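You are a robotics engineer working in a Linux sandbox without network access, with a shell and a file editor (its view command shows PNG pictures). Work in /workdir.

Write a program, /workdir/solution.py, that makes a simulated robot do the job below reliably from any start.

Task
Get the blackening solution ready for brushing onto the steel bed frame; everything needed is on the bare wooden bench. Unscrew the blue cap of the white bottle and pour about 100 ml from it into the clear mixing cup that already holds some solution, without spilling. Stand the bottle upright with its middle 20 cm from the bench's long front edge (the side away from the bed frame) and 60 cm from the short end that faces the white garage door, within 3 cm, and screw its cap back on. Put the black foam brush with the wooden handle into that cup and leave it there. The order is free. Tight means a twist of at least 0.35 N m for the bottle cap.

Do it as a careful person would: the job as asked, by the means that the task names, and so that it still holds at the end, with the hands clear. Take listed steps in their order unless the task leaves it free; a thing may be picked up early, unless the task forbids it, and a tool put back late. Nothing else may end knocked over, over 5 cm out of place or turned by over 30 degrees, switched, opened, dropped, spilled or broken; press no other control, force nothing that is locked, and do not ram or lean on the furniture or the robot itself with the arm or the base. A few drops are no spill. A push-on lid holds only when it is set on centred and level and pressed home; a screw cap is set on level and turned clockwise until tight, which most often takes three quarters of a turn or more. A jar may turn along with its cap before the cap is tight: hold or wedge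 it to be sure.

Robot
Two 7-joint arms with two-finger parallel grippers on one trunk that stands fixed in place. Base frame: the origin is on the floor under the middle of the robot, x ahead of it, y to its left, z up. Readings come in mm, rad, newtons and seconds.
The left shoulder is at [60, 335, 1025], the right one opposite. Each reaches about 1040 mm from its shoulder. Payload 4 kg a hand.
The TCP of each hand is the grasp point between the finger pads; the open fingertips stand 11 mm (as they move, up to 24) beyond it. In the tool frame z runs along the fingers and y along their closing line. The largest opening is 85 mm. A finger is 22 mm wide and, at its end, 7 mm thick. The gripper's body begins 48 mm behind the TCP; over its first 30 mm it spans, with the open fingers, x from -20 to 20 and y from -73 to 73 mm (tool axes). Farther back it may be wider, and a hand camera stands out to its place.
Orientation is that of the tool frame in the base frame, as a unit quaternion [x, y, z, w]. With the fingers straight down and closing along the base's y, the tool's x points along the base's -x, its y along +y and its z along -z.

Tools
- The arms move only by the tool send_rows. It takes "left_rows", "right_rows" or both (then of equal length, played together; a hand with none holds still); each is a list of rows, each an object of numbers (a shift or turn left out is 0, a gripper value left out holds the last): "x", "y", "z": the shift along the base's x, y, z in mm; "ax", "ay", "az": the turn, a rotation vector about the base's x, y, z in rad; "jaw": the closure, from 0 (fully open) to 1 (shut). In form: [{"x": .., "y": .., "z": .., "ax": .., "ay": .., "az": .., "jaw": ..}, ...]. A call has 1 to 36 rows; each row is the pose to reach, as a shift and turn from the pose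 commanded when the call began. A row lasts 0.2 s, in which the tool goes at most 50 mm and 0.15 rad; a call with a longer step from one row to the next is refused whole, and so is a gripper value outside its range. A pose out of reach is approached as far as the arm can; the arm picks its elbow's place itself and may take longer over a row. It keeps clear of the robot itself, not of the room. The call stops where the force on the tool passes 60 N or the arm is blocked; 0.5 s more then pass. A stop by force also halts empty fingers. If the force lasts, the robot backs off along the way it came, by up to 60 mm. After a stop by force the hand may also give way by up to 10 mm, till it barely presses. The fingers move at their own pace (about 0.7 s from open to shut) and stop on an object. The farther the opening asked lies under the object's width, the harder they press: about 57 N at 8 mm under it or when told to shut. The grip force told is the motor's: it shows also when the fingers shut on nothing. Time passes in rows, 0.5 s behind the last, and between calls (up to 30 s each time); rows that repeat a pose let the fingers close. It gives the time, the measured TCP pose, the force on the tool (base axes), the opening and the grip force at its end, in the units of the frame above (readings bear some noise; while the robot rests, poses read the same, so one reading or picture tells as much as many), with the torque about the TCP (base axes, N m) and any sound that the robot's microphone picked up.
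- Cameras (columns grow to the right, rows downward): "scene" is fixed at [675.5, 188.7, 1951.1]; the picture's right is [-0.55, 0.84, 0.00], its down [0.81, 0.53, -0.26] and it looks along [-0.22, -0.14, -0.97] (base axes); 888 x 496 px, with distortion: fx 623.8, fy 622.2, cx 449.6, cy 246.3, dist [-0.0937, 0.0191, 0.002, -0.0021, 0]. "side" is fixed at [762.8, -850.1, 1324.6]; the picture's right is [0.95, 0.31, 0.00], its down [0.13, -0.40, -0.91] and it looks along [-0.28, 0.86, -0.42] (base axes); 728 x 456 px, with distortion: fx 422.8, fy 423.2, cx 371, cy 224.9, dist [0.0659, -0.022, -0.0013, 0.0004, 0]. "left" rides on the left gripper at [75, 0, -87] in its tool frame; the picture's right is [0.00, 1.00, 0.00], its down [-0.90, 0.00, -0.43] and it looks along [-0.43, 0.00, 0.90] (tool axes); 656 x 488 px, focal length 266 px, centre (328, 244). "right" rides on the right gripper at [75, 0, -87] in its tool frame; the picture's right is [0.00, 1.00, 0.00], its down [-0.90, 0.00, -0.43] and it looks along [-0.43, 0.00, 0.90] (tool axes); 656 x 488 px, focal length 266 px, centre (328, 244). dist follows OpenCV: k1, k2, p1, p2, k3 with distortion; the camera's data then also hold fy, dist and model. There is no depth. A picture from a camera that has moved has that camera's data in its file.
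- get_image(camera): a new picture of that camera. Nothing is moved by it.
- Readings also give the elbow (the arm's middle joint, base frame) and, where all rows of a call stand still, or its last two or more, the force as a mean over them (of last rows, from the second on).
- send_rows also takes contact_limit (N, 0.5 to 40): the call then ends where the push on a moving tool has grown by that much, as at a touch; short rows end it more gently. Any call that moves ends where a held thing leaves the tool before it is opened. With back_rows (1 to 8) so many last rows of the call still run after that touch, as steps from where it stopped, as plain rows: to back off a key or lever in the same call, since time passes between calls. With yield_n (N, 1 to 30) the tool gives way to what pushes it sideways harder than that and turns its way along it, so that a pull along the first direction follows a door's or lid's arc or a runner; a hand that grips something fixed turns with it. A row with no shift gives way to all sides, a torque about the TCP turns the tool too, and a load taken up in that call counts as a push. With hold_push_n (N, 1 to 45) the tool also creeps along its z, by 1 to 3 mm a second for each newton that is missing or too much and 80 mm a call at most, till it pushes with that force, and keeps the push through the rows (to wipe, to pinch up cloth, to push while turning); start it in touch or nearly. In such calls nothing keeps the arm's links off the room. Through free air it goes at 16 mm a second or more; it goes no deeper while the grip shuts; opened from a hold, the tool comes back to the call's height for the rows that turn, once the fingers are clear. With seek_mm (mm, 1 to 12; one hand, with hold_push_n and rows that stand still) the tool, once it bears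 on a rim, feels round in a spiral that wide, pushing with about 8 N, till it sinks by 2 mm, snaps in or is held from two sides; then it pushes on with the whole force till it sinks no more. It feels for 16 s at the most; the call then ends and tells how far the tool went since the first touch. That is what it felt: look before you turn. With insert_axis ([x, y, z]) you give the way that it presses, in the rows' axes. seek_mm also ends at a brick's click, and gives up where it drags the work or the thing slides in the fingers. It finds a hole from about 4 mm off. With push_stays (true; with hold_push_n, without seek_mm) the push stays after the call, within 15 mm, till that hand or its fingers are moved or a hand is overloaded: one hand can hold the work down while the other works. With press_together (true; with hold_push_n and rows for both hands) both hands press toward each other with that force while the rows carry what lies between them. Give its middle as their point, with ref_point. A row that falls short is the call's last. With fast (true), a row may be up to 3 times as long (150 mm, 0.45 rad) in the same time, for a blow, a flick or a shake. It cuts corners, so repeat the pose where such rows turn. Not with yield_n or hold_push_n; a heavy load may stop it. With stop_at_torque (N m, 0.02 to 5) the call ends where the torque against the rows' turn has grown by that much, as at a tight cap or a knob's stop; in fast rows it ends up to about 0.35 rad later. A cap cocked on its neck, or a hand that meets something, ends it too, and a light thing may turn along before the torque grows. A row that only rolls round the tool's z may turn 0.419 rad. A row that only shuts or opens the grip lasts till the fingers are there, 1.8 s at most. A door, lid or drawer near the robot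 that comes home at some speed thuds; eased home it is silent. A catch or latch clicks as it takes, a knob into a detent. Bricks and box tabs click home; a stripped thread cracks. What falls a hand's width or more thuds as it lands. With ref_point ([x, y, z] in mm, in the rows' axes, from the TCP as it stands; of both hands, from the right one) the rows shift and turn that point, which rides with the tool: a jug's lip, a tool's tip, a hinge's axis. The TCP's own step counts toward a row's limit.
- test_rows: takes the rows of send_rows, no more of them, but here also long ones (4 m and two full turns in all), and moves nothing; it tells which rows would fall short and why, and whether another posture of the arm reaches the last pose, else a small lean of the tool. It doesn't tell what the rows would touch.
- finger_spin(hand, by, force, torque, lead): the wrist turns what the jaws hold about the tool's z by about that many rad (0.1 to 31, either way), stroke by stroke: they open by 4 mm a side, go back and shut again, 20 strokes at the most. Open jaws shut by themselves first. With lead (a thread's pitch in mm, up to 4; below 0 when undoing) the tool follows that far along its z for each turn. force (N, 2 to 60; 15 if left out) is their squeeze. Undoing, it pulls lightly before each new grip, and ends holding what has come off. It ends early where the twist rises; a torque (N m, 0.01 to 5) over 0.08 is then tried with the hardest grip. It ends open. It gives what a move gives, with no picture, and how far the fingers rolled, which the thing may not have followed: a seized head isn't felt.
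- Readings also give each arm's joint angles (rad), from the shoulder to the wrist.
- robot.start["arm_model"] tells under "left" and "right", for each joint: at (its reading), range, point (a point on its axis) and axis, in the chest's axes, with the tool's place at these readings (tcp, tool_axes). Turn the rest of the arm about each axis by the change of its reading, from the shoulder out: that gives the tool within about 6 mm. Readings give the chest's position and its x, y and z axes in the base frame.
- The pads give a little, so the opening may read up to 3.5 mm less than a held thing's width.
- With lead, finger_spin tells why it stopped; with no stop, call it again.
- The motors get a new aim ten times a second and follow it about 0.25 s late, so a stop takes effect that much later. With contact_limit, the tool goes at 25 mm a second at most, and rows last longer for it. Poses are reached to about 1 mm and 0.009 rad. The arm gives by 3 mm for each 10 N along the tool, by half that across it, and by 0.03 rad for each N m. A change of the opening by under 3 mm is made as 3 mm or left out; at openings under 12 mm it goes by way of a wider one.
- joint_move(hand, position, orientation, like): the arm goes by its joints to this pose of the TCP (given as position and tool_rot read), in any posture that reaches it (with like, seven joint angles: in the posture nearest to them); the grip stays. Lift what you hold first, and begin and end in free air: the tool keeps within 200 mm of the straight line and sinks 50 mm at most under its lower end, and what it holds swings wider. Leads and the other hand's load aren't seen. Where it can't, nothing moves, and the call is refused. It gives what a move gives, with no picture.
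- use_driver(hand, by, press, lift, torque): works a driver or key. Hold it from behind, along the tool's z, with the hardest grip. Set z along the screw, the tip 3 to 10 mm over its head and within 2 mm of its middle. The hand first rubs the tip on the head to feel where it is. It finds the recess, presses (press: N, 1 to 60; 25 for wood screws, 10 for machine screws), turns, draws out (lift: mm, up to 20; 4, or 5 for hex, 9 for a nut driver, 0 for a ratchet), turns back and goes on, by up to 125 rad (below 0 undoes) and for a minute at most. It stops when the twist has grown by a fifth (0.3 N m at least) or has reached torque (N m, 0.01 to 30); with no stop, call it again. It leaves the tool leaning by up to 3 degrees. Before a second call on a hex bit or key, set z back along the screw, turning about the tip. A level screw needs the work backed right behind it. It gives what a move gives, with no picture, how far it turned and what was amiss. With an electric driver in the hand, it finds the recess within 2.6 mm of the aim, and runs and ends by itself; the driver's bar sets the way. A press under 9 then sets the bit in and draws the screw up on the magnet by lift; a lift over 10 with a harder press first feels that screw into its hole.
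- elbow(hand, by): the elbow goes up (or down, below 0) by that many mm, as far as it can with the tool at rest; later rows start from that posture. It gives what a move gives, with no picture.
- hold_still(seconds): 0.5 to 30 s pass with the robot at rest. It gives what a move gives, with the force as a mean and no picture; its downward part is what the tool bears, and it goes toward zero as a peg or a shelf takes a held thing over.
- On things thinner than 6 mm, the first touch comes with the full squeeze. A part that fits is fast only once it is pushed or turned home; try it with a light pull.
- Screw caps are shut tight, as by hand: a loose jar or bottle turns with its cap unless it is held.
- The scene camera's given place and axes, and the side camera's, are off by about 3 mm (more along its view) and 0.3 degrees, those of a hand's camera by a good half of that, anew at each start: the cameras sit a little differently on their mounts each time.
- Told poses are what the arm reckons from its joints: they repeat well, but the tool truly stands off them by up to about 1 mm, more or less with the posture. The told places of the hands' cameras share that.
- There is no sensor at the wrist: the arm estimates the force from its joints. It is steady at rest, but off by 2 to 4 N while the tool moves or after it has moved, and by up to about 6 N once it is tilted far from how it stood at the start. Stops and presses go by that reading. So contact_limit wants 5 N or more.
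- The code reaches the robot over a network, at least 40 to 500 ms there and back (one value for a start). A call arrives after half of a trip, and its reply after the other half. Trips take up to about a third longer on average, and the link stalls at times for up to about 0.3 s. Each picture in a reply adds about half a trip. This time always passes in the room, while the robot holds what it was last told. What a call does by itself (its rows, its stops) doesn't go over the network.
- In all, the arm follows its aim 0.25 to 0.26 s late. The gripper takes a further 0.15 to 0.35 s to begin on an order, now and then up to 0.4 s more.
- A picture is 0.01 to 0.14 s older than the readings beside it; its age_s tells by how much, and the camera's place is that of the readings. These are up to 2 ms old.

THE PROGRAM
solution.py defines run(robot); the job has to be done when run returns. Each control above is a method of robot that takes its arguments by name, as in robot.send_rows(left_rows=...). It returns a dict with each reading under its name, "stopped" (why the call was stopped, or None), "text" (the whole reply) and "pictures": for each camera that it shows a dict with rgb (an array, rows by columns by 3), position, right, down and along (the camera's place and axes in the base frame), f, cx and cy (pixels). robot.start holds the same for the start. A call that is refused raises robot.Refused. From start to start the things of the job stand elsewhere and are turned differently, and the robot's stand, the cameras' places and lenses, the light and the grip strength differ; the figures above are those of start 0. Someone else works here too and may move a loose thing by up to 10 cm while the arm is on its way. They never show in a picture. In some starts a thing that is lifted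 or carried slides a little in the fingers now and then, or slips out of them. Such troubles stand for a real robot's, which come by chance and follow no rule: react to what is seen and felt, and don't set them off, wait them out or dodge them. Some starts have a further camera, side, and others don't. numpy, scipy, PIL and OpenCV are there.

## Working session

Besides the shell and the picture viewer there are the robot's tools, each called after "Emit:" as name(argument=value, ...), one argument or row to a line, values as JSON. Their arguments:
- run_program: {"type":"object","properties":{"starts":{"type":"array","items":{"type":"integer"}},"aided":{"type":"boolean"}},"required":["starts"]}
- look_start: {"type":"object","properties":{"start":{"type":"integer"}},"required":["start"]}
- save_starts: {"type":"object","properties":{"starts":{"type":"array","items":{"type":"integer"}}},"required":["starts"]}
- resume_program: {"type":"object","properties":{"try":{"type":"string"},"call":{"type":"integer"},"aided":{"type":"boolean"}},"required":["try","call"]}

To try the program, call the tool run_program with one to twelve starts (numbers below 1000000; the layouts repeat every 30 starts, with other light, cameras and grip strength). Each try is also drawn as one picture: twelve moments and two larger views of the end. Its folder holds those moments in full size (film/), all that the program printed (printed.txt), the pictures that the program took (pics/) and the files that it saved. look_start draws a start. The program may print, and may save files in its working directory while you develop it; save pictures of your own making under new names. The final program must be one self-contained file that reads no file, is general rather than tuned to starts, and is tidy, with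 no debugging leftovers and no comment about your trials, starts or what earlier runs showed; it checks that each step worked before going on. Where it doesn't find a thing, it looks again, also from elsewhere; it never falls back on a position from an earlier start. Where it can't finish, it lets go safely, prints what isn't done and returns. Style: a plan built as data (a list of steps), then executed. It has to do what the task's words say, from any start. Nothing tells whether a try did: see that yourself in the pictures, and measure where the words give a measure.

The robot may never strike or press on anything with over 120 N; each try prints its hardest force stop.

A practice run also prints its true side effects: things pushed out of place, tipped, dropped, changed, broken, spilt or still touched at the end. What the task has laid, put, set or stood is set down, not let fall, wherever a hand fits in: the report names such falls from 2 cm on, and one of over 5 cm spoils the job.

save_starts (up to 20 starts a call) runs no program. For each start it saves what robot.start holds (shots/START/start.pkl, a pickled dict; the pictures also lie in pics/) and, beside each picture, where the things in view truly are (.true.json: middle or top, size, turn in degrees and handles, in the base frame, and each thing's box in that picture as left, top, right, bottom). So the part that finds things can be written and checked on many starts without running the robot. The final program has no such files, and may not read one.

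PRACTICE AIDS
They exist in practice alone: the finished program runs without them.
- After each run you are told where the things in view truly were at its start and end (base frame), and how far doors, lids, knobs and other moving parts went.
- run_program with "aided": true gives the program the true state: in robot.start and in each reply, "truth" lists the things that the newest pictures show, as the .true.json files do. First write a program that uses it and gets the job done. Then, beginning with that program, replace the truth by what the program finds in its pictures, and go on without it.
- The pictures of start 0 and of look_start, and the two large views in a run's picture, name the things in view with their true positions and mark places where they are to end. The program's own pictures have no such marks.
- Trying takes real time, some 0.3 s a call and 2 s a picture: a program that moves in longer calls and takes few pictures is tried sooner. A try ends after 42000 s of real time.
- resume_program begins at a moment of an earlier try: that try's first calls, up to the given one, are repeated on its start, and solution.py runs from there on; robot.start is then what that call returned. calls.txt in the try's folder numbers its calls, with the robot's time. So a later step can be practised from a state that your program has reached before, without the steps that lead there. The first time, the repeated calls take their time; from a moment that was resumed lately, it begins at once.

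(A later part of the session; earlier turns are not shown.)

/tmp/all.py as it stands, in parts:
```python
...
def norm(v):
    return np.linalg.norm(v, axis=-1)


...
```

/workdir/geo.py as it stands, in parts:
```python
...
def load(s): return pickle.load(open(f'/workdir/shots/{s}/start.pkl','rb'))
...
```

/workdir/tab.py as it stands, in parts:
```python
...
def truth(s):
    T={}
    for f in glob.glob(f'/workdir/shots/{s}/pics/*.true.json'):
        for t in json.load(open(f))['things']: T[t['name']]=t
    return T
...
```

```bash
cd /workdir; cat src/c_view.py src/d_find.py; cat dev/lib.py dev/base.py dev/mk.sh; cat tab.py geo.py
```

```text
# ---------------------------------------------------------------- seeing

CLIPPED = 249


def ramp(value, low, high):
    return np.clip((value - low) / (high - low), 0, 1)


class View:
    """One picture with its camera. Colours are scaled so that the bench's wood always looks the same."""
    WOOD = np.array([205.0, 176.0, 134.0])

    def __init__(self, picture):
        self.origin = np.array(picture["position"], float)
        self.axes = np.array([picture["right"], picture["down"], picture["along"]], float)
        self.focal = np.array([picture["f"], picture.get("fy", picture["f"])], float)
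        self.centre = np.array([picture["cx"], picture["cy"]], float) - 0.5
        self.lens = np.array(picture.get("dist", np.zeros(5)), float)
        rgb = cv2.GaussianBlur(np.asarray(picture["rgb"], np.float32), (0, 0), 0.7)
        self.size = np.array(rgb.shape[1::-1])
        clipped = rgb.max(2) > CLIPPED
        rgb = rgb * self.balance(rgb)
        self.light = light = rgb.mean(2)
        self.warmth = warmth = (rgb[..., 0] - rgb[..., 2]) / (rgb.sum(2) + 30)
        self.wood = np.maximum(ramp(warmth, 0.085, 0.11) * ramp(warmth, 0.21, 0.18) * ramp(light, 100, 130), clipped)
        self.white = ramp(warmth, 0.105, 0.08) * ramp(warmth, -0.02, 0.005) * ramp(light, 90, 135)
        self.blue = ramp(warmth, 0.005, -0.035)
        self.cool = ramp(warmth, 0.09, 0.05) * ramp(light, 200, 170)
        self.dark = ramp(light, 100, 75) * ramp(warmth, -0.05, -0.02)
        self.tone = np.log(light + 15)
        self.slopes = np.dstack([cv2.Sobel(channel, cv2.CV_32F, dx, 1 - dx, scale=1 / 8)
                                 for dx in (1, 0) for channel in (self.tone, 4 * cv2.GaussianBlur(warmth, (0, 0), 1))])

    def balance(self, rgb):
        """Channel gains, from the warmest of the pixels that look at bench height in front of the robot."""
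        v, u = np.mgrid[0:self.size[1]:4, 0:self.size[0]:4].reshape(2, -1)
        rays = np.c_[(np.c_[u, v] - self.centre) / self.focal, np.ones(len(u))] @ self.axes
        hits = self.origin + rays * (BENCH_TOP - self.origin[2]) / np.minimum(rays[:, 2:], -1e-3)
        ahead = np.all((hits[:, :2] > (430, -800)) & (hits[:, :2] < (1300, 600)), 1)
        colours = rgb[v, u][ahead]
        if len(colours) < 100:
            return np.float32(1)
        colours = colours[colours[:, 0] >= 0.65 * np.percentile(colours[:, 0], 95)]
        if np.sum(colours.max(1) <= CLIPPED) >= 30:
            colours = colours[colours.max(1) <= CLIPPED]
        excess = colours[:, 0] - colours[:, 2]
        top = np.percentile(excess, 95)
        return (self.WOOD / np.maximum(np.median(colours[excess >= top - 0.25 * abs(top)], 0), 40)).astype(np.float32)

    def project(self, points):
        """Pixels of points; those behind the camera or far outside its view come out as -1000."""
        c = (np.asarray(points) - self.origin) @ self.axes.T
        x, y = np.moveaxis(c[..., :2] / np.maximum(c[..., 2:], 1e-3), -1, 0)
        r2 = np.minimum(x * x + y * y, 9.0)
        k1, k2, p1, p2, k3 = self.lens
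        gain = 1 + r2 * (k1 + r2 * (k2 + r2 * k3))
        bent = np.stack([x * gain + 2 * p1 * x * y + p2 * (r2 + 2 * x * x),
                         y * gain + 2 * p2 * x * y + p1 * (r2 + 2 * y * y)], -1)
        return np.where((r2 < 3.5)[..., None], bent * self.focal + self.centre, -1000.0)

    def inside(self, pixels, margin=1):
        return np.all((pixels >= margin) & (pixels <= self.size - 1 - margin), -1)

    @staticmethod
    def at(image, pixels):
        """The image's values at the pixels, 0 outside it."""
        flat = np.asarray(pixels, np.float32).reshape(-1, 2)
        rows = np.concatenate([flat, np.zeros((-len(flat) % 1024, 2), np.float32)]).reshape(-1, 1024, 2)
        values = cv2.remap(image, rows, None, cv2.INTER_LINEAR).reshape((-1,) + image.shape[2:])
        return values[:len(flat)].reshape(pixels.shape[:-1] + image.shape[2:])

    def sample(self, image, points):
        return self.at(image, self.project(points))

    def grain(self, point):
        """The size of a pixel at that point."""
        return norm(point - self.origin) / self.focal[0]

    def across(self, points, along):
        """Pixels of points on a curve, and the unit normals of its image."""
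        pixels = self.project(points)
        tangent = self.project(points + 0.5 * along) - pixels
        return pixels, tangent[..., ::-1] * (1, -1) / (norm(tangent)[..., None] + 1e-9)

    def edge(self, curve):
        """How well (0 to 1) the picture shows an edge along a curve, by the part of it that lies in view."""
        points, along, real = curve
        pixels, normal = self.across(points, along)
        slopes = self.at(self.slopes, pixels)
        strength = norm(slopes[..., :2] * normal[..., :1] + slopes[..., 2:] * normal[..., 1:])
        return self.mean(strength / (strength + 0.05), real & self.inside(pixels))

    def ridge(self, curve, half_width):
        """How well the picture shows a bright line along a curve."""
        points, along, real = curve
        pixels, normal = self.across(points, along)
        aside = normal * np.maximum(1.0 + half_width / self.grain(points), 2.0)[..., None]
        rise = self.at(self.tone, pixels) - (self.at(self.tone, pixels + aside) + self.at(self.tone, pixels - aside)) / 2
        return self.mean(rise / (np.abs(rise) + 0.15), real & self.inside(pixels + aside) & self.inside(pixels - aside))

    def share(self, image, points):
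        """The mean of an image over the points that lie in view."""
        pixels = self.project(points)
        return self.mean(self.at(image, pixels), self.inside(pixels), 0.9)

    @staticmethod
    def mean(values, valid, least=0.6):
        return (values * valid).sum(-1) / np.maximum(valid.sum(-1), least * valid.shape[-1])


class Round:
    """Round bodies (a foot point and an axis each) as a camera sees them; angle 0 faces the camera."""

    def __init__(self, view, foot, axis=UP):
        self.foot, self.axis = foot[..., None, :], np.broadcast_to(axis, foot.shape)[..., None, :]
        to_camera = view.origin - self.foot
        self.camera_height = np.sum(to_camera * self.axis, -1)
        flat = to_camera - self.camera_height[..., None] * self.axis
        self.camera_radius = norm(flat) + 1e-6
        self.front = flat / self.camera_radius[..., None]
        self.side = np.cross(self.axis, self.front)

    def spoke(self, angle):
        return np.cos(angle)[..., None] * self.front + np.sin(angle)[..., None] * self.side

    def points(self, height, radius, angle):
        height, radius = np.asarray(height, float), np.asarray(radius, float)
        return self.foot + height[..., None] * self.axis + radius[..., None] * self.spoke(angle)

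    def hoop(self, height, radius, first=-180, last=180, count=24):
        """A curve round the body between two angles in degrees."""
        angle = rad(first + (np.arange(count) + 0.5) * (last - first) / count)
        return self.points(height, radius, angle), self.spoke(angle + np.pi / 2), True

    def flanks(self, outline, heights):
        """The two curves along which the body stands out against what is behind it."""
        height, hand = grid(heights, (-1, 1))
        radius = np.interp(height, *outline.T)
        slope = (np.interp(height + 0.1, *outline.T) - radius) / 0.1
        cosine = (radius - slope * (height - self.camera_height)) / self.camera_radius
        angle = hand * np.arccos(np.clip(cosine, -1, 1))
        return self.points(height, radius, angle), self.axis + slope[:, None] * self.spoke(angle), np.abs(cosine) < 0.95


def best_of(score, poses):
    values = np.concatenate([score(poses[i:i + 4000]) for i in range(0, len(poses), 4000)])
    return poses[np.argmax(values)], values.max()


def polish(score, pose, steps, rounds=4):
    """Climbs to the best score near a pose on ever finer grids."""
    pattern = np.stack(grid(*[np.linspace(-1, 1, 7)] * len(pose)), -1)
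    for k in range(rounds):
        pose, value = best_of(score, pose + pattern * np.asarray(steps) * 0.45 ** k)
    return pose, value


def most_agreeing(values, width):
    """Which of the values lie in the fullest window of that width."""
    order = np.sort(values)
    first = order[np.argmax(np.searchsorted(order, order + width) - np.arange(len(order)))]
    return (values >= first) & (values <= first + width)


def find_bench(views):
    """The bench by its front edge and its left end, or None where the views don't show both."""
    step = 3.0
    cells = np.stack(np.meshgrid(np.arange(250, 1100, step), np.arange(-1000, 1100, step), indexing="ij"), -1)
    fronts, ends = [np.zeros((0, 2))], [np.zeros((0, 2))]
    for view in views:
        pixels = view.project(on_bench(cells))
        seen = view.inside(pixels)
        parts, count = ndimage.label(ndimage.binary_opening(view.at(view.wood, pixels) > 0.5, iterations=3))
        if count == 0:
            continue
        top = parts == 1 + np.argmax(np.bincount(parts.ravel())[1:])
        j = np.flatnonzero(top.any(0))
        i = top.argmax(0)[j]
        fronts.append(cells[i, j][(i > 4) & seen[i - 4, j]] - (step / 2, 0))
        i = np.flatnonzero(top.any(1))
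        j = top.shape[1] - 1 - top[:, ::-1].argmax(1)[i]
        ends.append(cells[i, j][seen[i, np.minimum(j + 6, top.shape[1] - 1)]] + (0, step / 2))
    fronts, ends = np.vstack(fronts), np.vstack(ends)
    if len(fronts) < 150 or len(ends) < 30:
        return None
    yaw = max(rad(np.arange(-25, 25, 0.25)), key=lambda a: most_agreeing(fronts @ heading(a)[:2], 12).sum())
    fronts = fronts[most_agreeing(fronts @ heading(yaw)[:2], 16)]
    yaw = -np.arctan(np.polyfit(fronts[:, 1], fronts[:, 0], 1)[0])
    back, left = heading(yaw)[:2], heading(yaw + np.pi / 2)[:2]
    front = np.mean(fronts @ back)
    ends = ends[(ends @ back < front + 300) & (ends @ left > np.percentile(fronts @ left, 99) - 30)] @ left
    if len(ends) < 25 or most_agreeing(ends, 16).sum() < 25:
        return None
    return Bench(front * back + ends[most_agreeing(ends, 16)].mean() * left, yaw)


def find_clutter(views, bench):
    """How high things may stand on each bench cell: up to where some view sees bare wood through it."""
    cells = Room.cells(bench)
    heights, covered = np.zeros(cells.shape[:2]), np.all(bench.measure(cells) > 15, -1)
    for level in np.arange(0, 221, 20.0):
        for view in views:
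            covered &= view.sample(view.wood, on_bench(cells, level)) < 0.5
        covered = ndimage.binary_opening(covered, np.ones((2, 2)))
        heights[covered] = level + 20
    return heights


CAP = np.array([(0, CAP_RADIUS), (CAP_HEIGHT, CAP_RADIUS)])
HANDLE = np.array([(0, HANDLE_RADIUS), (BRUSH_LENGTH, HANDLE_RADIUS)])


def cap_score(view, foot, axis=UP):
    """How well the blue cap fits, with the middle of its lower edge at each foot."""
    cap = Round(view, foot, axis)
    from_above = ramp(np.abs(cap.camera_height - CAP_HEIGHT / 2) / cap.camera_radius, 0.3, 0.8)[..., 0]
    angle = rad(np.arange(-150, 181, 30.0))
    blue = (from_above * view.share(view.blue, cap.points(CAP_HEIGHT, 11, angle))
            + (1 - from_above) * view.share(view.blue, cap.points(8, CAP_RADIUS, angle / 3.5)))
    edges = (2 * view.edge(cap.hoop(CAP_HEIGHT, CAP_RADIUS, 100, 260, 12)) * from_above
             + 2 * view.edge(cap.flanks(CAP, np.arange(2.0, 15, 3))) * (1 - from_above)
             + view.edge(cap.hoop(0, CAP_RADIUS, -75, 75, 12)))
    return (0.25 + 0.75 * blue) * edges / 3


def body_score(view, foot, axis=UP, lowest=10):
    """How well the bottle's white body fits, with the middle of its bottom at each foot."""
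    body = Round(view, foot, axis)
    height, angle = grid((128, 136, 143), rad(np.arange(-60, 61, 30.0)))
    from_above = ramp((body.camera_height - 120) / body.camera_radius, 1.5, 3)[..., 0]
    angle = angle * (1 + from_above[..., None])
    white = view.share(view.white, body.points(height, np.interp(height, *BOTTLE.T), angle))
    edges = (view.edge(body.hoop(120, BOTTLE_RADIUS, 70, 290, 16)) * from_above
             + view.edge(body.flanks(BOTTLE, np.linspace(lowest, 153, 18))) * (1 - from_above))
    return (0.2 + 0.8 * white ** 2) * edges


def bottle_score(view, xy):
    return np.sqrt(body_score(view, on_bench(xy)) * cap_score(view, on_bench(xy, CAP_TOP - CAP_HEIGHT)))


def cup_score(view, xy):
    cup = Round(view, on_bench(xy))
    height, angle = grid((40, 70, 100), rad(np.arange(-40, 41, 20.0)))
    inside = cup.points(height, 0.8 * np.interp(height, *CUP.T), angle)
    cool = view.share(view.cool, inside)
    from_side = ramp(cup.camera_radius / cup.camera_height, 0.5, 1.2)[..., 0]
    rim = view.ridge(cup.hoop(RIM_HEIGHT, RIM_RADIUS, count=36), 3.0)
    wall = view.edge(cup.flanks(CUP, np.arange(10.0, 115, 8))) + 0.5 * view.edge(cup.hoop(0, CUP[0, 1], -60, 60, 10))
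    return (0.25 + 0.75 * cool) * (rim * (1 - 0.6 * from_side) + 0.5 * wall * from_side)


def foam_score(view, xy):
    """How much a dark patch of the foam's size stands alone on the wood at each place."""
    ring = heading(rad(np.arange(0, 360, 30.0)))
    centre = on_bench(xy, FOAM_HEIGHT / 2)[..., None, :]
    return view.share(view.dark, centre + np.vstack([3 * ring[::3], 19 * ring])) * view.share(view.wood, centre + 56 * ring)


def brush_score(view, poses):
    """How well the lying brush fits each (x, y, direction of the foam), x and y being its middle."""
    along, aside = heading(poses[..., 2:]), heading(poses[..., 2:] + np.pi / 2)

    def points(a, b, height):
        a, b = grid(a, b)
        return on_bench(poses[..., None, :2], height) + a[:, None] * along + b[:, None] * aside

    tip, root, half = BRUSH_LENGTH / 2, BRUSH_LENGTH / 2 - FOAM_LENGTH, FOAM_WIDTH / 2
    lengthwise = np.linspace(root + 6, tip - 6, 5)
    dark = view.share(view.dark, points(lengthwise, np.linspace(5 - half, half - 5, 5), 12))
    sides = view.edge((points(lengthwise, (-half, half), 10), along, True))
    ends = view.edge((points((root, tip), (5 - half, 13 - half, half - 13, half - 5), 8), aside, True))
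    axis = points(np.linspace(6 - tip, root - 8, 12), (0,), FOAM_HEIGHT / 2)
    handle = view.ridge((axis, along, True), 1.3 * HANDLE_RADIUS) * view.share(view.wood, axis)
    return dark ** 2 * (0.25 * sides + 0.15 * ends + 0.8 * handle)


def places(room, near, radius, step):
    """A grid of bench points round a place, or over the front part of the bench where there is none."""
    if near is None:
        return room.bench.point(*grid(np.arange(0, 420, step), np.arange(0, 1400, step)))
    offsets = np.arange(-radius, radius + step, step)
    return np.stack(grid(offsets, offsets), -1) + near[:2]


def find_round(score, view, room, near=None, radius=0):
    """The best place for a round thing, and its score."""
    middle = room.bench.point(150, 600) if near is None else near
    step = np.clip(2.2 * view.grain(on_bench(middle, 100)), 1.0, 4.0)
    xy, _ = best_of(lambda p: score(view, p), places(room, near, radius, step))
    return polish(lambda p: score(view, p), xy, (2 * step, 2 * step))


def find_brush(view, room, near=None, radius=0):
    """The best pose for the brush, and its score."""
    spots = places(room, near, radius + BRUSH_LENGTH / 2, 5.0)
    values = foam_score(view, spots)
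    step = np.clip(2.0 * view.grain(on_bench(spots[np.argmax(values)])), 1.5, 3.0)
    dx, dy, yaw = grid(np.arange(-9, 9.1, step), np.arange(-9, 9.1, step), rad(np.arange(0, 360, 3.0)))
    offsets = np.c_[np.c_[dx, dy] - (BRUSH_LENGTH - FOAM_LENGTH) / 2 * heading(yaw)[:, :2], yaw]
    found = []
    for _ in range(4):
        spot = spots[np.argmax(values)]
        pose, _ = best_of(lambda p: brush_score(view, p), np.append(spot, 0) + offsets)
        found.append(polish(lambda p: brush_score(view, p), pose, (4, 4, 0.06)))
        values[norm(spots - spot) < 35] = 0
        if values.max() < 0.2:
            break
    return max(found, key=lambda f: f[1])
import sys, glob, json, pickle, time; sys.path.insert(0,'/workdir')
_src=''.join(open(f).read() for f in sorted(glob.glob('/workdir/src/*.py')))
open('/tmp/all.py','w').write(_src)
exec(compile(_src,'/tmp/all.py','exec'))
from geo import load, pic
from tab import truth
np.set_printoptions(precision=2,suppress=True,linewidth=170)
import numpy as np, cv2, pickle
from scipy.spatial.transform import Rotation as Rot
UP=np.array([0,0,1.])
def unit(v):
    v=np.asarray(v,float); return v/np.linalg.norm(v)
def rotv(v): return Rot.from_rotvec(v).as_matrix()
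def logr(R): return Rot.from_matrix(R).as_rotvec()
def side_R(yaw,pitch=0.):
    z=np.array([np.cos(yaw)*np.cos(pitch),np.sin(yaw)*np.cos(pitch),-np.sin(pitch)])
    x=np.array([np.cos(yaw)*np.sin(pitch),np.sin(yaw)*np.sin(pitch),np.cos(pitch)])
    return np.c_[x,np.cross(z,x),z]
def down_R(yaw): return side_R(yaw,np.pi/2)
class Arm:
    def __init__(s,start,hand):
        m=start['arm_model'][hand]
        C=np.array(start['chest axes']).T; o=np.array(start['chest position'])
        s.q0=np.array(m['at']); s.lo,s.hi=np.array(m['range']).T
        s.pt=np.array(m['point'])@C.T+o; s.ax=np.array(m['axis'])@C.T
        s.ax/=np.linalg.norm(s.ax,axis=1)[:,None]
        s.p0=C@np.array(m['tcp'])+o; s.R0=Rot.from_matrix(C@np.array(m['tool_axes']).T).as_matrix()
        s.K=np.array([np.cross(np.eye(3),a) for a in s.ax])
    def fk(s,q):
        q=np.atleast_2d(q); n=len(q); R=np.tile(np.eye(3),(n,1,1)); t=np.zeros((n,3))
        P=np.zeros((n,7,3)); A=np.zeros((n,7,3))
        for j in range(7):
            P[:,j]=R@s.pt[j]+t; A[:,j]=R@s.ax[j]
            d=(q[:,j]-s.q0[j])[:,None,None]
            R=R@(np.eye(3)+np.sin(d)*s.K[j]+(1-np.cos(d))*(s.K[j]@s.K[j]))
            t=P[:,j]-R@s.pt[j]
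        return R@s.p0+t,R@s.R0,P,A
    def ik(s,p,R,q,iters=40):
        q=np.array(np.atleast_2d(q),float)
        for _ in range(iters):
            tp,tR,P,A=s.fk(q)
            e=np.c_[(p-tp)/300,logr(R@tR.transpose(0,2,1))]
            J=np.concatenate([np.cross(A,tp[:,None]-P)/300,A],2).transpose(0,2,1)
            dq=(J.transpose(0,2,1)@np.linalg.solve(J@J.transpose(0,2,1)+2e-3*np.eye(6),e[...,None]))[...,0]
            dq*=np.minimum(1,0.4/np.maximum(np.abs(dq).max(1),1e-9))[:,None]
            q=np.clip(q+dq,s.lo+0.03,s.hi-0.03)
        return q,np.linalg.norm(e,axis=1)*300
class Bot:
    def __init__(s,robot):
        s.r=robot; s.last=robot.start; s.n=0
    def pose(s,h): return np.array(s.last[h+'_position']),Rot.from_quat(s.last[h+'_tool_rot']).as_matrix()
    def call(s,name,verbose=False,**k):
        r=getattr(s.r,name)(**k)
        if 'left_position' in r: s.last=r
        s.n+=1
        if verbose: print('##',s.n,name,{a:b for a,b in k.items() if 'rows' not in a},'\n',r['text'],list(r.get('pictures',{})))
        return r
    def show(s,h,tag=''):
        r=s.last; print(tag,'t',r['clock'],h,r[h+'_position'],'q',r[h+'_joint angles'],'F',r[h+'_force'],'T',r[h+'_ft_torque'],'w',r[h+'_grip_width'],r[h+'_grasp_force'],'stop',r['stopped'])
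    def move(s,h,p=None,R=None,jaw=None,step=40,turn=0.13,hold=0,verbose=False,**k):
        p0,R0=s.pose(h)
        d=np.zeros(3) if p is None else np.array(p)-p0
        w=np.zeros(3) if R is None else logr(R@R0.T)
        n=int(max(1,np.ceil(np.linalg.norm(d)/step),np.ceil(np.linalg.norm(w)/turn)))
        rows=[]
        for i in list(range(1,n+1))+[n]*hold:
            row=dict(zip(('x','y','z','ax','ay','az'),map(float,np.r_[d,w]*i/n)))
            if jaw is not None: row['jaw']=jaw
            rows.append(row)
        return s.call('send_rows',verbose,**{h+'_rows':rows},**k)
    def jmove(s,h,p,R,like=None,verbose=False):
        k={} if like is None else {'like':[float(v) for v in like]}
        return s.call('joint_move',verbose,hand=h,position=[float(v) for v in p],orientation=[float(v) for v in Rot.from_matrix(R).as_quat()],**k)
    def pic(s,c): return s.r.get_image(camera=c)['pictures'][c]
#!/bin/bash
cat /workdir/dev/base.py "$@" > /workdir/solution.py
import pickle, json, glob, numpy as np
def truth(s):
    T={}
    for f in glob.glob(f'/workdir/shots/{s}/pics/*.true.json'):
        for t in json.load(open(f))['things']: T[t['name']]=t
    return T
if __name__=='__main__':
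  for s in range(40):
    d=pickle.load(open(f'/workdir/shots/{s}/start.pkl','rb'))
    T=truth(s)
    b=T.get('bare bench top')
    def g(n):
        t=T.get(n)
        return None if t is None else (t['centre'][:2],t['yaw'])
    print(s,'bench',b and (b['top'],b['yaw']),len(d['pictures']),'bot',g('blackener bottle'),'cup',g('mixing cup'),'brush',g('foam brush'),[(k,T[k].get('centre')) for k in T if k not in ('bare bench top','blackener bottle','bottle cap','mixing cup','foam brush')])
import numpy as np, cv2, pickle
def load(s): return pickle.load(open(f'/workdir/shots/{s}/start.pkl','rb'))
def KD(p):
    K=np.array([[p['f'],0,p['cx']],[0,p.get('fy',p['f']),p['cy']],[0,0,1.]])
    return K,np.array(p.get('dist',np.zeros(5)),float)
def ray(p,uv):
    K,D=KD(p)
    n=cv2.undistortPoints(np.array(uv,float).reshape(-1,1,2),K,D).reshape(-1,2)
    R=np.array([p['right'],p['down'],p['along']])
    return np.c_[n,np.ones(len(n))]@R
def onz(p,uv,z):
    r=ray(p,uv); o=np.array(p['position'])
    return o+r*((z-o[2])/r[:,2])[:,None]
import json
def pic(path):
    p=json.load(open(path+'.json')); p={k:(np.array(v) if isinstance(v,list) else v) for k,v in p.items()}
    p['rgb']=cv2.imread(path+'.png')[...,::-1].copy(); return p
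def proj(p,X):
    K,D=KD(p); R=np.array([p['right'],p['down'],p['along']])
    c=(np.asarray(X,float).reshape(-1,3)-p['position'])@R.T
    return cv2.projectPoints(c,np.zeros(3),np.zeros(3),K,D)[0].reshape(np.shape(X)[:-1]+(2,))
```

```bash
cd /workdir; cat dev/e1.py dev/e2.py; cat runs/004_start0/calls.txt; ls runs/004_start0 runs/004_start0/pics; head -c 6000 runs/004_start0/printed.txt
```

```text
def run(robot):
    np.set_printoptions(precision=3,suppress=True,linewidth=150)
    b=Bot(robot); L=Arm(robot.start,'left'); Rr=Arm(robot.start,'right')
    T={t['name']:t for t in robot.start['truth']}
    print(robot.start['truth'])
    c=np.array(T['blackener bottle']['centre'][:2]+[875.])
    R=side_R(np.radians(-15),np.radians(10)); pre=c-120*unit([R[0,2],R[1,2],0])
    q,e=L.ik(pre+[0,0,150],R,[0.5,0.7,0,2.0,0,-1.0,0]); print(q,e)
    b.jmove('left',pre+[0,0,150],R,q[0],verbose=True)
    b.move('left',pre,R,verbose=True)
    b.pic('left'); b.pic('scene'); b.pic('side')
    b.move('left',c-50*unit([R[0,2],R[1,2],0]),R,step=20); b.show('left'); b.pic('left')
    b.move('left',c-3*unit([R[0,2],R[1,2],0]),R,step=15); b.show('left'); b.pic('left')
    b.move('left',jaw=0.3,hold=3,verbose=True)
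    Rc=down_R(np.radians(40)); pc=np.r_[c[:2],1060]
    q,e=Rr.ik(pc,Rc,[0.5,0.7,0,1.0,0,1.5,0]); print(q,e)
    b.jmove('right',pc,Rc,q[0],verbose=True)
    b.pic('right')
    b.move('right',np.r_[c[:2],1010],Rc,jaw=0.4,step=20); b.show('right'); b.pic('right'); b.pic('left')
    b.move('right',np.r_[c[:2],978],Rc,step=10); b.show('right'); b.pic('right'); b.pic('left'); b.pic('side')
    b.call('finger_spin',True,hand='right',by=-12.0,force=40,torque=1.5,lead=-3.0)
    b.pic('right'); b.pic('left'); b.pic('side')
    p,_=b.pose('right')
    b.move('right',p+[0,0,40],step=10,verbose=True)
    b.pic('right'); b.pic('left'); b.pic('side')
def run(robot):
    np.set_printoptions(precision=3,suppress=True,linewidth=150)
    print(robot.start.keys())
    b=Bot(robot)
    cup=np.array([563,337,800.])
    p,R=b.pose('right'); b.move('right',p+[-60,-200,60],R); b.show('right')
    p,R=b.pose('left')
    for i in range(2): b.call('hold_still',seconds=2); b.show('left')
    Rb=R.T   # bottle axes in tool frame
    top=R.T@(np.array([603,-19,968.])-p); ax=R.T@UP
    b.move('left',p+[0,0,160],R,step=25); b.show('left')
    b.call('hold_still',seconds=2); b.show('left')
    yaw=np.radians(20); d=np.array([np.sin(yaw),-np.cos(yaw),0]); h=np.array([np.cos(yaw),np.sin(yaw),0])
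    R0=side_R(yaw,np.radians(10))
    prof=np.array([(0,36),(60,36),(90,36),(105,36),(120,36),(137,30),(150,14),(168,14)],float)
    hs=np.linspace(0,168,85); rs=np.interp(hs,*prof.T)
    def pose(th):
        Rt=rotv(h*th)@R0; a=Rt@ax; lipdir=rotv(h*th)@d
        u=-(168-hs)*np.sin(th)+(rs-13)*np.cos(th); v=-(168-hs)*np.cos(th)-(rs-13)*np.sin(th)
        m=u>-(35+15); zl=924+14-min(v[m].min(),0)
        lip=cup-15*d; lip[2]=zl
        return lip-13*lipdir-Rt@top,Rt
    p1,R1=pose(0); print(p1)
    b.move('left',p1,R1,step=25); b.show('left')
    # observer
    vy=np.radians(70); v=np.array([np.cos(vy),np.sin(vy),0])
    Rv=side_R(vy,np.radians(35))@rotv([0,0,np.pi]); pv=cup-150*v+[0,0,105]
    print(robot.test_rows(right_rows=[dict(zip(('x','y','z','ax','ay','az'),map(float,np.r_[pv+[0,0,100]-b.pose('right')[0],logr(Rv@b.pose('right')[1].T)])))])['text'])
    b.move('right',pv+[0,0,100],Rv); b.show('right'); b.pic('right')
    b.move('right',pv,Rv); b.show('right'); b.pic('right'); b.pic('scene')
    for deg in (20,35,45,50,55,60,64,68,72,76,80,84):
        p1,R1=pose(np.radians(deg)); b.move('left',p1,R1,step=15,turn=0.06); b.show('left',deg)
        if deg>=50:
            b.pic('right'); b.pic('left')
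            b.call('hold_still',seconds=3); b.show('left','   ')
            b.pic('right')
    b.pic('side')
    for deg in (70,50,35,20,0):
        p1,R1=pose(np.radians(deg)); b.move('left',p1,R1,step=25,turn=0.12); b.show('left',deg)
    b.pic('right'); b.pic('side'); b.pic('scene')
1 9.5 s joint_move
2 11.2 s send_rows
3 11.4 s get_image
4 11.8 s get_image
5 12.2 s get_image
6 13.9 s send_rows
7 14.1 s get_image
8 15.8 s send_rows
9 16.1 s get_image
10 18.4 s send_rows
11 26.0 s joint_move
12 26.3 s get_image
13 27.8 s send_rows
14 28.0 s get_image
15 28.4 s get_image
16 30.1 s send_rows
17 30.3 s get_image
18 30.7 s get_image
19 31.1 s get_image
20 92.6 s finger_spin
21 92.8 s get_image
22 93.2 s get_image
23 93.6 s get_image
24 95.5 s send_rows
25 95.8 s get_image
26 96.1 s get_image
27 96.5 s get_image
runs/004_start0:
calls.txt
film
film.png
pics
printed.txt
solution.py

runs/004_start0/pics:
000_left.json
000_left.png
000_right.json
000_right.png
000_scene.json
000_scene.png
000_side.json
000_side.png
004_left.json
004_left.png
005_scene.json
005_scene.png
006_side.json
006_side.png
008_left.json
008_left.png
010_left.json
010_left.png
015_right.json
015_right.png
017_right.json
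017_right.png
018_left.json
018_left.png
020_right.json
020_right.png
021_left.json
021_left.png
022_side.json
022_side.png
026_right.json
026_right.png
027_left.json
027_left.png
028_side.json
028_side.png
030_right.json
030_right.png
031_left.json
031_left.png
032_side.json
032_side.png
[{'name': 'blackener bottle', 'centre': [602.0, -19.0, 884.0], 'size': [72.0, 72.0, 168.0], 'yaw': -2.0, 'tilt': 0, 'foot_top_z': [800.0, 968.0]}, {'name': 'mixing cup', 'centre': [563.0, 337.0, 862.0], 'size': [101.0, 98.0, 124.0], 'yaw': -122.0, 'tilt': 0, 'foot_top_z': [800.0, 924.0]}, {'name': 'bare bench top', 'top': [855.0, -115.0, 800.0], 'size': [1290.0, 760.0], 'yaw': -90.0}, {'name': 'foam brush', 'centre': [607.0, -312.0, 808.0], 'size': [175.0, 50.0, 16.0], 'yaw': -143.0, 'tilt': 0, 'foot_top_z': [800.0, 816.0]}, {'name': 'bottle cap', 'centre': [602.0, -19.0, 963.0], 'size': [33.0, 33.0, 16.0], 'yaw': -2.0, 'tilt': 0, 'foot_top_z': [955.0, 971.0]}]
[[ 0.995  0.536 -0.09   2.418 -0.845 -1.301  0.175]] [0.]
## 1 joint_move {'hand': 'left', 'position': [486.0889008453118, 12.058285412302489, 1025.0], 'orientation': [0.759490826714273, -0.09998886423165008, 0.637288472578474, 0.08390061909861272], 'like': [0.9947438441149394, 0.5356269905426042, -0.0903615520363289, 2.4175967248907146, -0.8451052148026871, -1.3010798306972513, 0.17542368441358394]} 
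 clock: 9.5
left_position: [486.0, 11.6, 1025.3]
left_tool_rot: [0.761, -0.098, 0.636, 0.083]
left_force: [2.0, -4.0, 0.2]
left_ft_torque: [0.3, 0.15, 0.48]
left_grip_width: 85.2
left_grasp_force: 0.0
left_joint angles: [1.0, 0.532, -0.086, 2.414, -0.85, -1.293, 0.178]
left_elbow: [180.1, 154.0, 1388.0]
right_position: [357.8, -114.7, 1213.6]
right_tool_rot: [0.002, 1.0, 0.0, -0.002]
right_force: [0.8, 0.6, 0.1]
right_ft_torque: [-0.21, 0.13, -0.03]
right_grip_width: 85.2
right_grasp_force: 0.1
right_joint angles: [0.572, 0.157, -0.061, 1.147, 0.009, 1.84, 2.506]
right_elbow: [117.9, -299.2, 1440.0]
chest position: [0.2, 0.1, 1024.7]
chest axes: [[1.0, 0.0, 0.0], [0.0, 1.0, 0.0], [0.0, 0.0, 1.0]] []
## 2 send_rows {} 
 clock: 11.2
left_position: [486.0, 12.7, 874.7]
left_tool_rot: [0.759, -0.103, 0.637, 0.084]
left_force: [3.2, -3.5, 1.5]
left_ft_torque: [0.33, 0.29, 0.3]
left_grip_width: 85.2
left_grasp_force: 0.0
left_joint angles: [1.023, 1.072, -0.045, 2.388, -0.773, -1.651, -0.19]
left_elbow: [256.8, 18.1, 1226.9]
right_position: [357.8, -114.7, 1213.6]
right_tool_rot: [0.002, 1.0, 0.0, -0.002]
right_force: [0.7, 0.6, 0.0]
right_ft_torque: [-0.24, 0.1, -0.02]
right_grip_width: 85.2
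right_grasp_force: 0.0
right_joint angles: [0.572, 0.157, -0.061, 1.147, 0.009, 1.84, 2.506]
right_elbow: [117.9, -299.2, 1440.0]
left joints allow a turn about the tool's z of: [3.665, -3.316]
chest position: [0.2, 0.1, 1024.7]
chest axes: [[1.0, 0.0, 0.0], [0.0, 1.0, 0.0], [0.0, 0.0, 1.0]] []
 t 13.9 left [554.5, -6.4, 875.2] q [0.927, 1.031, 0.028, 2.224, -0.635, -1.477, -0.084] F [0.6, -3.0, 0.4] T [0.19, 0.18, 0.31] w 85.2 0.1 stop None
 t 15.8 left [598.8, -18.2, 875.3] q [0.874, 1.026, 0.054, 2.105, -0.581, -1.365, -0.042] F [0.8, -3.0, 1.0] T [0.26, 0.27, 0.25] w 85.2 0.0 stop None
## 5 send_rows {} 
 clock: 18.4
left_position: [598.5, -18.2, 875.0]
left_tool_rot: [0.759, -0.096, 0.638, 0.086]
left_force: [0.4, -2.9, 0.9]
left_mean force: [0.42, -2.81, 1.17]
left_ft_torque: [0.29, 0.19, 0.22]
left_grip_width: 68.5
left_grasp_force: 48.3
left_joint angles: [0.874, 1.026, 0.054, 2.105, -0.581, -1.363, -0.042]
left_elbow: [295.0, 57.0, 1242.0]
right_position: [357.8, -114.7, 1213.6]
right_tool_rot: [0.002, 1.0, 0.0, -0.002]
right_force: [0.6, 0.5, 0.2]
right_mean force: [0.77, 0.52, 0.15]
right_ft_torque: [-0.2, 0.06, -0.01]
right_grip_width: 85.2
right_grasp_force: 0.0
right_joint angles: [0.572, 0.157, -0.061, 1.147, 0.009, 1.84, 2.506]
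right_elbow: [117.9, -299.2, 1440.0]
left joints allow a turn about the tool's z of: [5.411, -5.061]
chest position: [0.2, 0.1, 1024.7]
chest axes: [[1.0, 0.0, 0.0], [0.0, 1.0, 0.0], [0.0, 0.0, 1.0]] []
[[ 0.511  0.859 -0.034  0.489  0.026  1.794  0.171]] [0.]
## 6 joint_move {'hand': 'right', 'position': [602.0, -19.0, 1060.0], 'orientation': [0.9396926207859084, 0.3420201433256687, 2.8769789005696257e-17, -1.047134684419248e-17], 'like': [0.5107956294298599, 0.8586464132655842, -0.03380217706621293, 0.4893469465984458, 0.026246486453507, 1.7938004468375075, 0.17112252555001128]} 
 clock: 26.0
left_position: [598.6, -18.1, 875.0]
left_tool_rot: [0.759, -0.096, 0.638, 0.086]
left_force: [0.9, -2.4, 1.3]
left_ft_torque: [0.25, 0.22, 0.3]
left_grip_width: 68.5
left_grasp_force: 48.1
left_joint angles: [0.874, 1.026, 0.054, 2.105, -0.581, -1.365, -0.042]
left_elbow: [295.0, 57.0, 1242.0]
right_position: [602.0, -18.7, 1059.8]
right_tool_rot: [0.94, 0.341, -0.002, 0.001]
right_force: [-0.6, 0.1, -1.3]
right_ft_torque: [-0.05, -0.06, 0.14]
right_grip_width: 85.2
right_grasp_force: 0.0
right_joint angles: [0.518, 0.864, -0.003, 0.48, 0.005, 1.801, 0.175]
right_elbow: [340.2, -176.0, 1298.1]
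chest position: [0.2, 0.1, 1024.7]
chest axes: [[1.0, 0.0, 0.0], [0.0, 1.0, 0.0], [0.0, 0.0, 1.0]] []
 t 27.8 right [602.2, -19.0, 1010.2] q [0.517, 0.827, -0.01, 0.712, 0.009, 1.599, 0.175] F [-0.7, 0.5, -0.8] T [-0.07, -0.01, 0.11] w 51.2 0.1 stop None
 t 30.1 right [602.0, -19.1, 978.0] q [0.513, 0.831, -0.014, 0.808, 0.012, 1.501, 0.18] F [0.1, 0.4, -0.7] T [-0.12, 0.04, 0.12] w 51.2 0.0 stop None
## 9 finger_spin {'hand': 'right', 'by': -12.0, 'force': 40, 'torque': 1.5, 'lead': -3.0} 
 clock: 92.6
left_position: [598.0, -18.4, 875.0]
left_tool_rot: [0.759, -0.096, 0.638, 0.085]
left_force: [0.5, -2.8, 1.3]
left_ft_torque: [0.2, 0.2, 0.4]
left_grip_width: 68.5
left_grasp_force: 48.2
left_joint angles: [0.874, 1.026, 0.054, 2.105, -0.581, -1.365, -0.04]
left_elbow: [295.0, 57.0, 1242.0]
right_position: [601.8, -19.7, 989.9]
right_tool_rot: [-0.06, 0.998, -0.003, -0.006]
right_force: [0.6, 1.9, -1.8]
right_ft_torque: [-0.17, 0.07, 0.08]
right_grip_width: 32.8
right_grasp_force: 56.8
right_joint angles: [0.347, 0.895, -0.541, 0.731, 0.412, 1.602, 2.562]
right_elbow: [369.1, -225.0, 1291.0]
chest position: [0.2, 0.1, 1024.7]
chest axes: [[1.0, 0.0, 0.0], [0.0, 1.0, 0.0], [0.0, 0.0, 1.0]]
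fingers rolled: -12.008
strokes: 5
stopped:
```

View /workdir/start0/pics/000_scene.png

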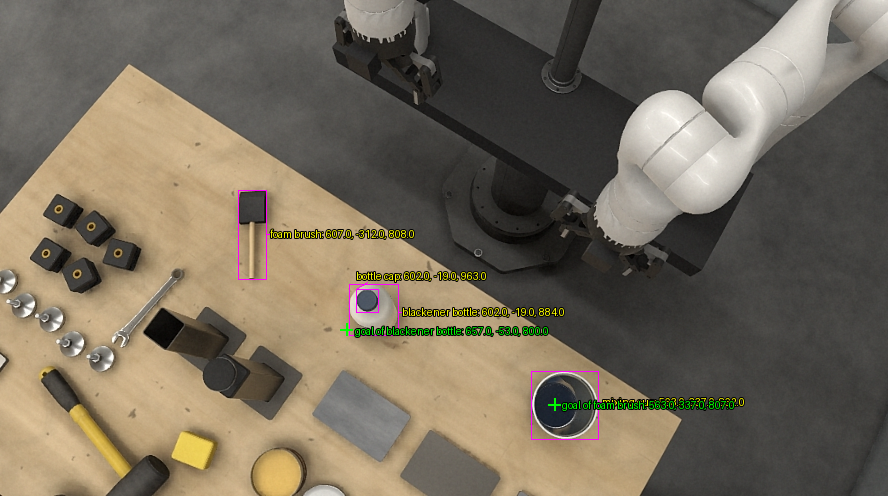

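View /workdir/start0/pics/000_side.png

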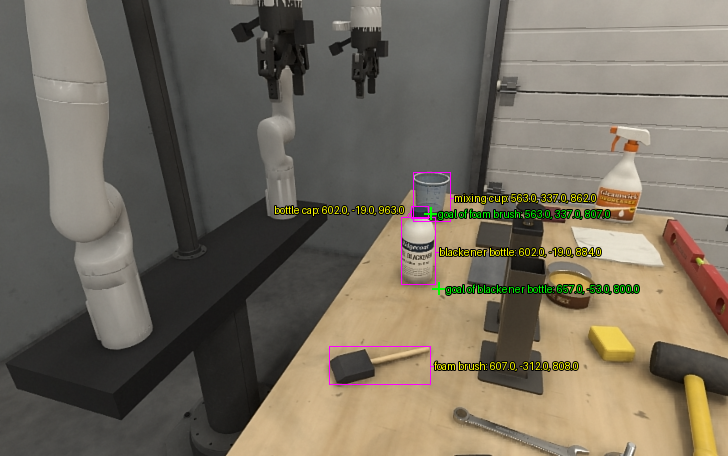

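```bash
cd /workdir; ls runs/005_start0/pics | grep png | tr '\n' ' '; cat dev/mont.py; python3 - <<'E'
import pickle,numpy as np
d=pickle.load(open('shots/0/start.pkl','rb'))
print(d['arm_model']['left']['range'], d['arm_model']['right']['range'])
from tab import truth
for s in range(30):
    T=truth(s); d=pickle.load(open(f'shots/{s}/start.pkl','rb'))
    b,c,r=[np.array(T[k]['centre'][:2]) for k in ('blackener bottle','mixing cup','foam brush')]
    L=np.array([60,335]);R=np.array([60,-335])
    print(s,b,c,r,T['foam brush']['yaw'],'cupR %d cupL %d brushL %d brushR %d botL %d'%tuple(np.linalg.norm(x) for x in (c-R,c-L,r-L,r-R,b-L)),np.round(d['left_position']),np.round(d['right_position']),np.round(d['pictures']['scene']['position']))
E
python3 dev/mont.py 2 runs/004_start0/pics/015_right.png runs/004_start0/pics/030_right.png runs/004_start0/pics/031_left.png runs/004_start0/pics/004_left.png
```

```text
033_side.png 045_right.png 047_right.png 049_scene.png 054_right.png 055_left.png 058_right.png 060_right.png 061_left.png 063_right.png 066_right.png 067_left.png 069_right.png 071_right.png 072_left.png 075_right.png 077_right.png 078_left.png 080_right.png 082_right.png 084_left.png 086_right.png 088_right.png 089_left.png 092_right.png 094_right.png 095_left.png 097_right.png 099_right.png 100_left.png 103_right.png 104_side.png 110_right.png 111_side.png 112_scene.png import sys, cv2, numpy as np
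def mont(files,out,cols=3,size=(656,488)):
    ims=[]
    for f in files:
        im=cv2.imread(f); s=min(size[0]/im.shape[1],size[1]/im.shape[0])
        im=cv2.resize(im,None,fx=s,fy=s,interpolation=cv2.INTER_AREA)
        c=np.zeros((size[1],size[0],3),np.uint8); c[:im.shape[0],:im.shape[1]]=im[:size[1],:size[0]]
        cv2.putText(c,f.split('/')[-1][:-4],(5,18),0,0.6,(0,255,255),2); ims.append(c)
    while len(ims)%cols: ims.append(np.zeros_like(ims[0]))
    cv2.imwrite(out,np.vstack([np.hstack(ims[i:i+cols]) for i in range(0,len(ims),cols)]))
if __name__=='__main__': mont(sys.argv[2:],'/workdir/pics/z.png',int(sys.argv[1]))
[[-3.05433, 3.05433], [-2.19911, 2.19911], [-3.05433, 3.05433], [0.03491, 2.53073], [-3.05433, 3.05433], [-2.04204, 2.04204], [-3.05433, 3.05433]] [[-3.05433, 3.05433], [-2.19911, 2.19911], [-3.05433, 3.05433], [0.03491, 2.53073], [-3.05433, 3.05433], [-2.04204, 2.04204], [-3.05433, 3.05433]]
0 [602. -19.] [563. 337.] [ 607. -312.] -143.0 cupR 839 cupL 503 brushL 847 brushR 547 botL 647 [ 396.  234. 1174.] [ 358. -115. 1214.] [ 676.  189. 1951.]
1 [ 666. -140.] [607. 358.] [ 606. -284.] -8.0 cupR 882 cupL 547 brushL 825 brushR 548 botL 769 [ 345.  150. 1217.] [ 408. -212. 1135.] [ 860.  152. 1884.]
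2 [ 727. -157.] [597. 124.] [ 704. -305.] 60.0 cupR 706 cupL 576 brushL 907 brushR 644 botL 828 [ 369.   75. 1136.] [ 415. -200. 1157.] [ 689.   -9. 1896.]
3 [677. -25.] [682. 354.] [ 716. -264.] -112.0 cupR 928 cupL 622 brushL 888 brushR 659 botL 714 [ 339.  163. 1190.] [ 357. -119. 1209.] [ 646.  -89. 1972.]
4 [691. 119.] [696. 340.] [ 727. -449.] -133.0 cupR 927 cupL 636 brushL 1029 brushR 676 botL 666 [ 340.  161. 1198.] [ 369.  -75. 1135.] [ 817. -117. 2030.]
5 [641.   5.] [762. 239.] [ 671. -344.] 69.0 cupR 906 cupL 708 brushL 913 brushR 611 botL 668 [ 420.  188. 1136.] [ 362. -102. 1218.] [ 907.    5. 1887.]
6 [638. 238.] [630. 407.] [ 556. -417.] 98.0 cupR 935 cupL 574 brushL 900 brushR 502 botL 586 [ 289.  240. 1235.] [ 366.  -87. 1192.] [ 622.  201. 2009.]
7 [585. -82.] [554. 115.] [ 692. -272.] -133.0 cupR 668 cupL 540 brushL 876 brushR 635 botL 670 [ 437.  142. 1135.] [ 339. -164. 1220.] [ 551.    6. 1903.]
8 [759.  84.] [631. 342.] [ 797. -263.] -116.0 cupR 885 cupL 571 brushL 949 brushR 740 botL 742 [ 396.  235. 1135.] [ 357. -117. 1168.] [ 860.   38. 1962.]
9 [ 568. -116.] [641.  52.] [ 631. -527.] 171.0 cupR 698 cupL 646 brushL 1033 brushR 602 botL 679 [ 372.   56. 1135.] [ 318. -202. 1226.] [ 561.  -21. 1924.]
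10 [696.  -2.] [651. 238.] [ 668. -248.] 170.0 cupR 823 cupL 598 brushL 842 brushR 614 botL 719 [ 354.  127. 1201.] [ 419. -189. 1135.] [ 879.   10. 1854.]
11 [502.  19.] [621. 499.] [ 602. -373.] 72.0 cupR 1005 cupL 584 brushL 891 brushR 543 botL 543 [ 407.  215. 1135.] [ 366.  -86. 1135.] [ 657.  150. 2063.]
12 [757.  12.] [695. 415.] [ 683. -314.] 177.0 cupR 982 cupL 640 brushL 899 brushR 623 botL 768 [ 325.  187. 1193.] [ 368.  -80. 1135.] [ 866.  197. 1951.]
13 [657. -63.] [609. 124.] [ 659. -397.] 39.0 cupR 715 cupL 588 brushL 945 brushR 602 botL 717 [ 446.  114. 1135.] [ 408. -212. 1160.] [ 770.  -44. 1904.]
14 [ 641. -106.] [609. 251.] [ 661. -480.] -12.0 cupR 802 cupL 555 brushL 1012 brushR 618 botL 729 [ 441.  131. 1134.] [ 348. -144. 1166.] [5.920e+02 2.000e+00 2.001e+03]
15 [605. 139.] [623. 325.] [ 761. -222.] -89.0 cupR 867 cupL 563 brushL 895 brushR 710 botL 579 [ 446.  310. 1135.] [ 366.  -85. 1135.] [ 816. -101. 1912.]
16 [683. -90.] [514. 256.] [ 592. -467.] 76.0 cupR 745 cupL 460 brushL 962 brushR 548 botL 754 [ 361.  108. 1173.] [ 343. -154. 1195.] [ 581.   86. 1982.]
17 [ 699. -185.] [684. 109.] [ 615. -409.] -126.0 cupR 765 cupL 663 brushL 928 brushR 559 botL 823 [ 362.  102. 1216.] [ 378. -263. 1135.] [ 606.  -46. 1906.]
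18 [697.  62.] [571.  69.] [ 631. -195.] 29.0 cupR 651 cupL 576 brushL 779 brushR 587 botL 693 [ 410.  210. 1158.] [ 429. -166. 1135.] [ 448.  -40. 1863.]
19 [ 680. -247.] [600.  38.] [ 521. -532.] 45.0 cupR 656 cupL 616 brushL 981 brushR 501 botL 850 [ 376.   28. 1227.] [ 356. -291. 1189.] [ 853. -408. 1863.]
20 [601.  88.] [560. 345.] [ 608. -209.] -42.0 cupR 844 cupL 500 brushL 772 brushR 562 botL 594 [ 374.  267. 1201.] [ 369.  -72. 1135.] [ 613. -272. 1873.]
21 [551.  78.] [611. 259.] [ 625. -318.] 48.0 cupR 810 cupL 556 brushL 863 brushR 565 botL 554 [ 391.  241. 1165.] [ 368.  -80. 1135.] [ 858.  -54. 1889.]
22 [622.  34.] [690. 307.] [ 550. -328.] -108.0 cupR 899 cupL 630 brushL 824 brushR 490 botL 637 [ 406.  216. 1135.] [ 431. -161. 1135.] [ 684.   44. 1938.]
23 [601. 207.] [715. 102.] [596.  14.] -103.0 cupR 787 cupL 695 brushL 624 brushR 639 botL 555 [ 305.  220. 1213.] [ 455.  -66. 1135.] [ 740.  313. 1751.]
24 [678. 120.] [552. 334.] [ 588. -360.] -155.0 cupR 830 cupL 492 brushL 872 brushR 528 botL 654 [ 396.  234. 1176.] [ 363. -102. 1163.] [ 488.  350. 1916.]
25 [688. -25.] [600. 321.] [ 672. -290.] 82.0 cupR 849 cupL 540 brushL 874 brushR 613 botL 723 [ 351.  134. 1158.] [ 351. -136. 1186.] [ 771.  -56. 1932.]
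26 [583.  13.] [671. 136.] [ 607. -263.] 145.0 cupR 771 cupL 642 brushL 810 brushR 551 botL 614 [ 330.  181. 1214.] [ 408. -213. 1135.] [ 532.  110. 1856.]
27 [744.  98.] [597. 362.] [ 690. -414.] -154.0 cupR 879 cupL 537 brushL 978 brushR 634 botL 723 [ 392.  240. 1173.] [ 366.  -83. 1135.] [ 662.   74. 2024.]
28 [683.  19.] [747. 160.] [ 757. -254.] -115.0 cupR 846 cupL 708 brushL 912 brushR 701 botL 698 [ 432.  156. 1135.] [ 423. -180. 1135.] [ 780.  -25. 1884.]
29 [673.  23.] [729. 310.] [ 591. -343.] -103.0 cupR 929 cupL 669 brushL 861 brushR 531 botL 687 [ 419.  188. 1161.] [ 428. -168. 1135.] [ 900. -206. 1886.]
```

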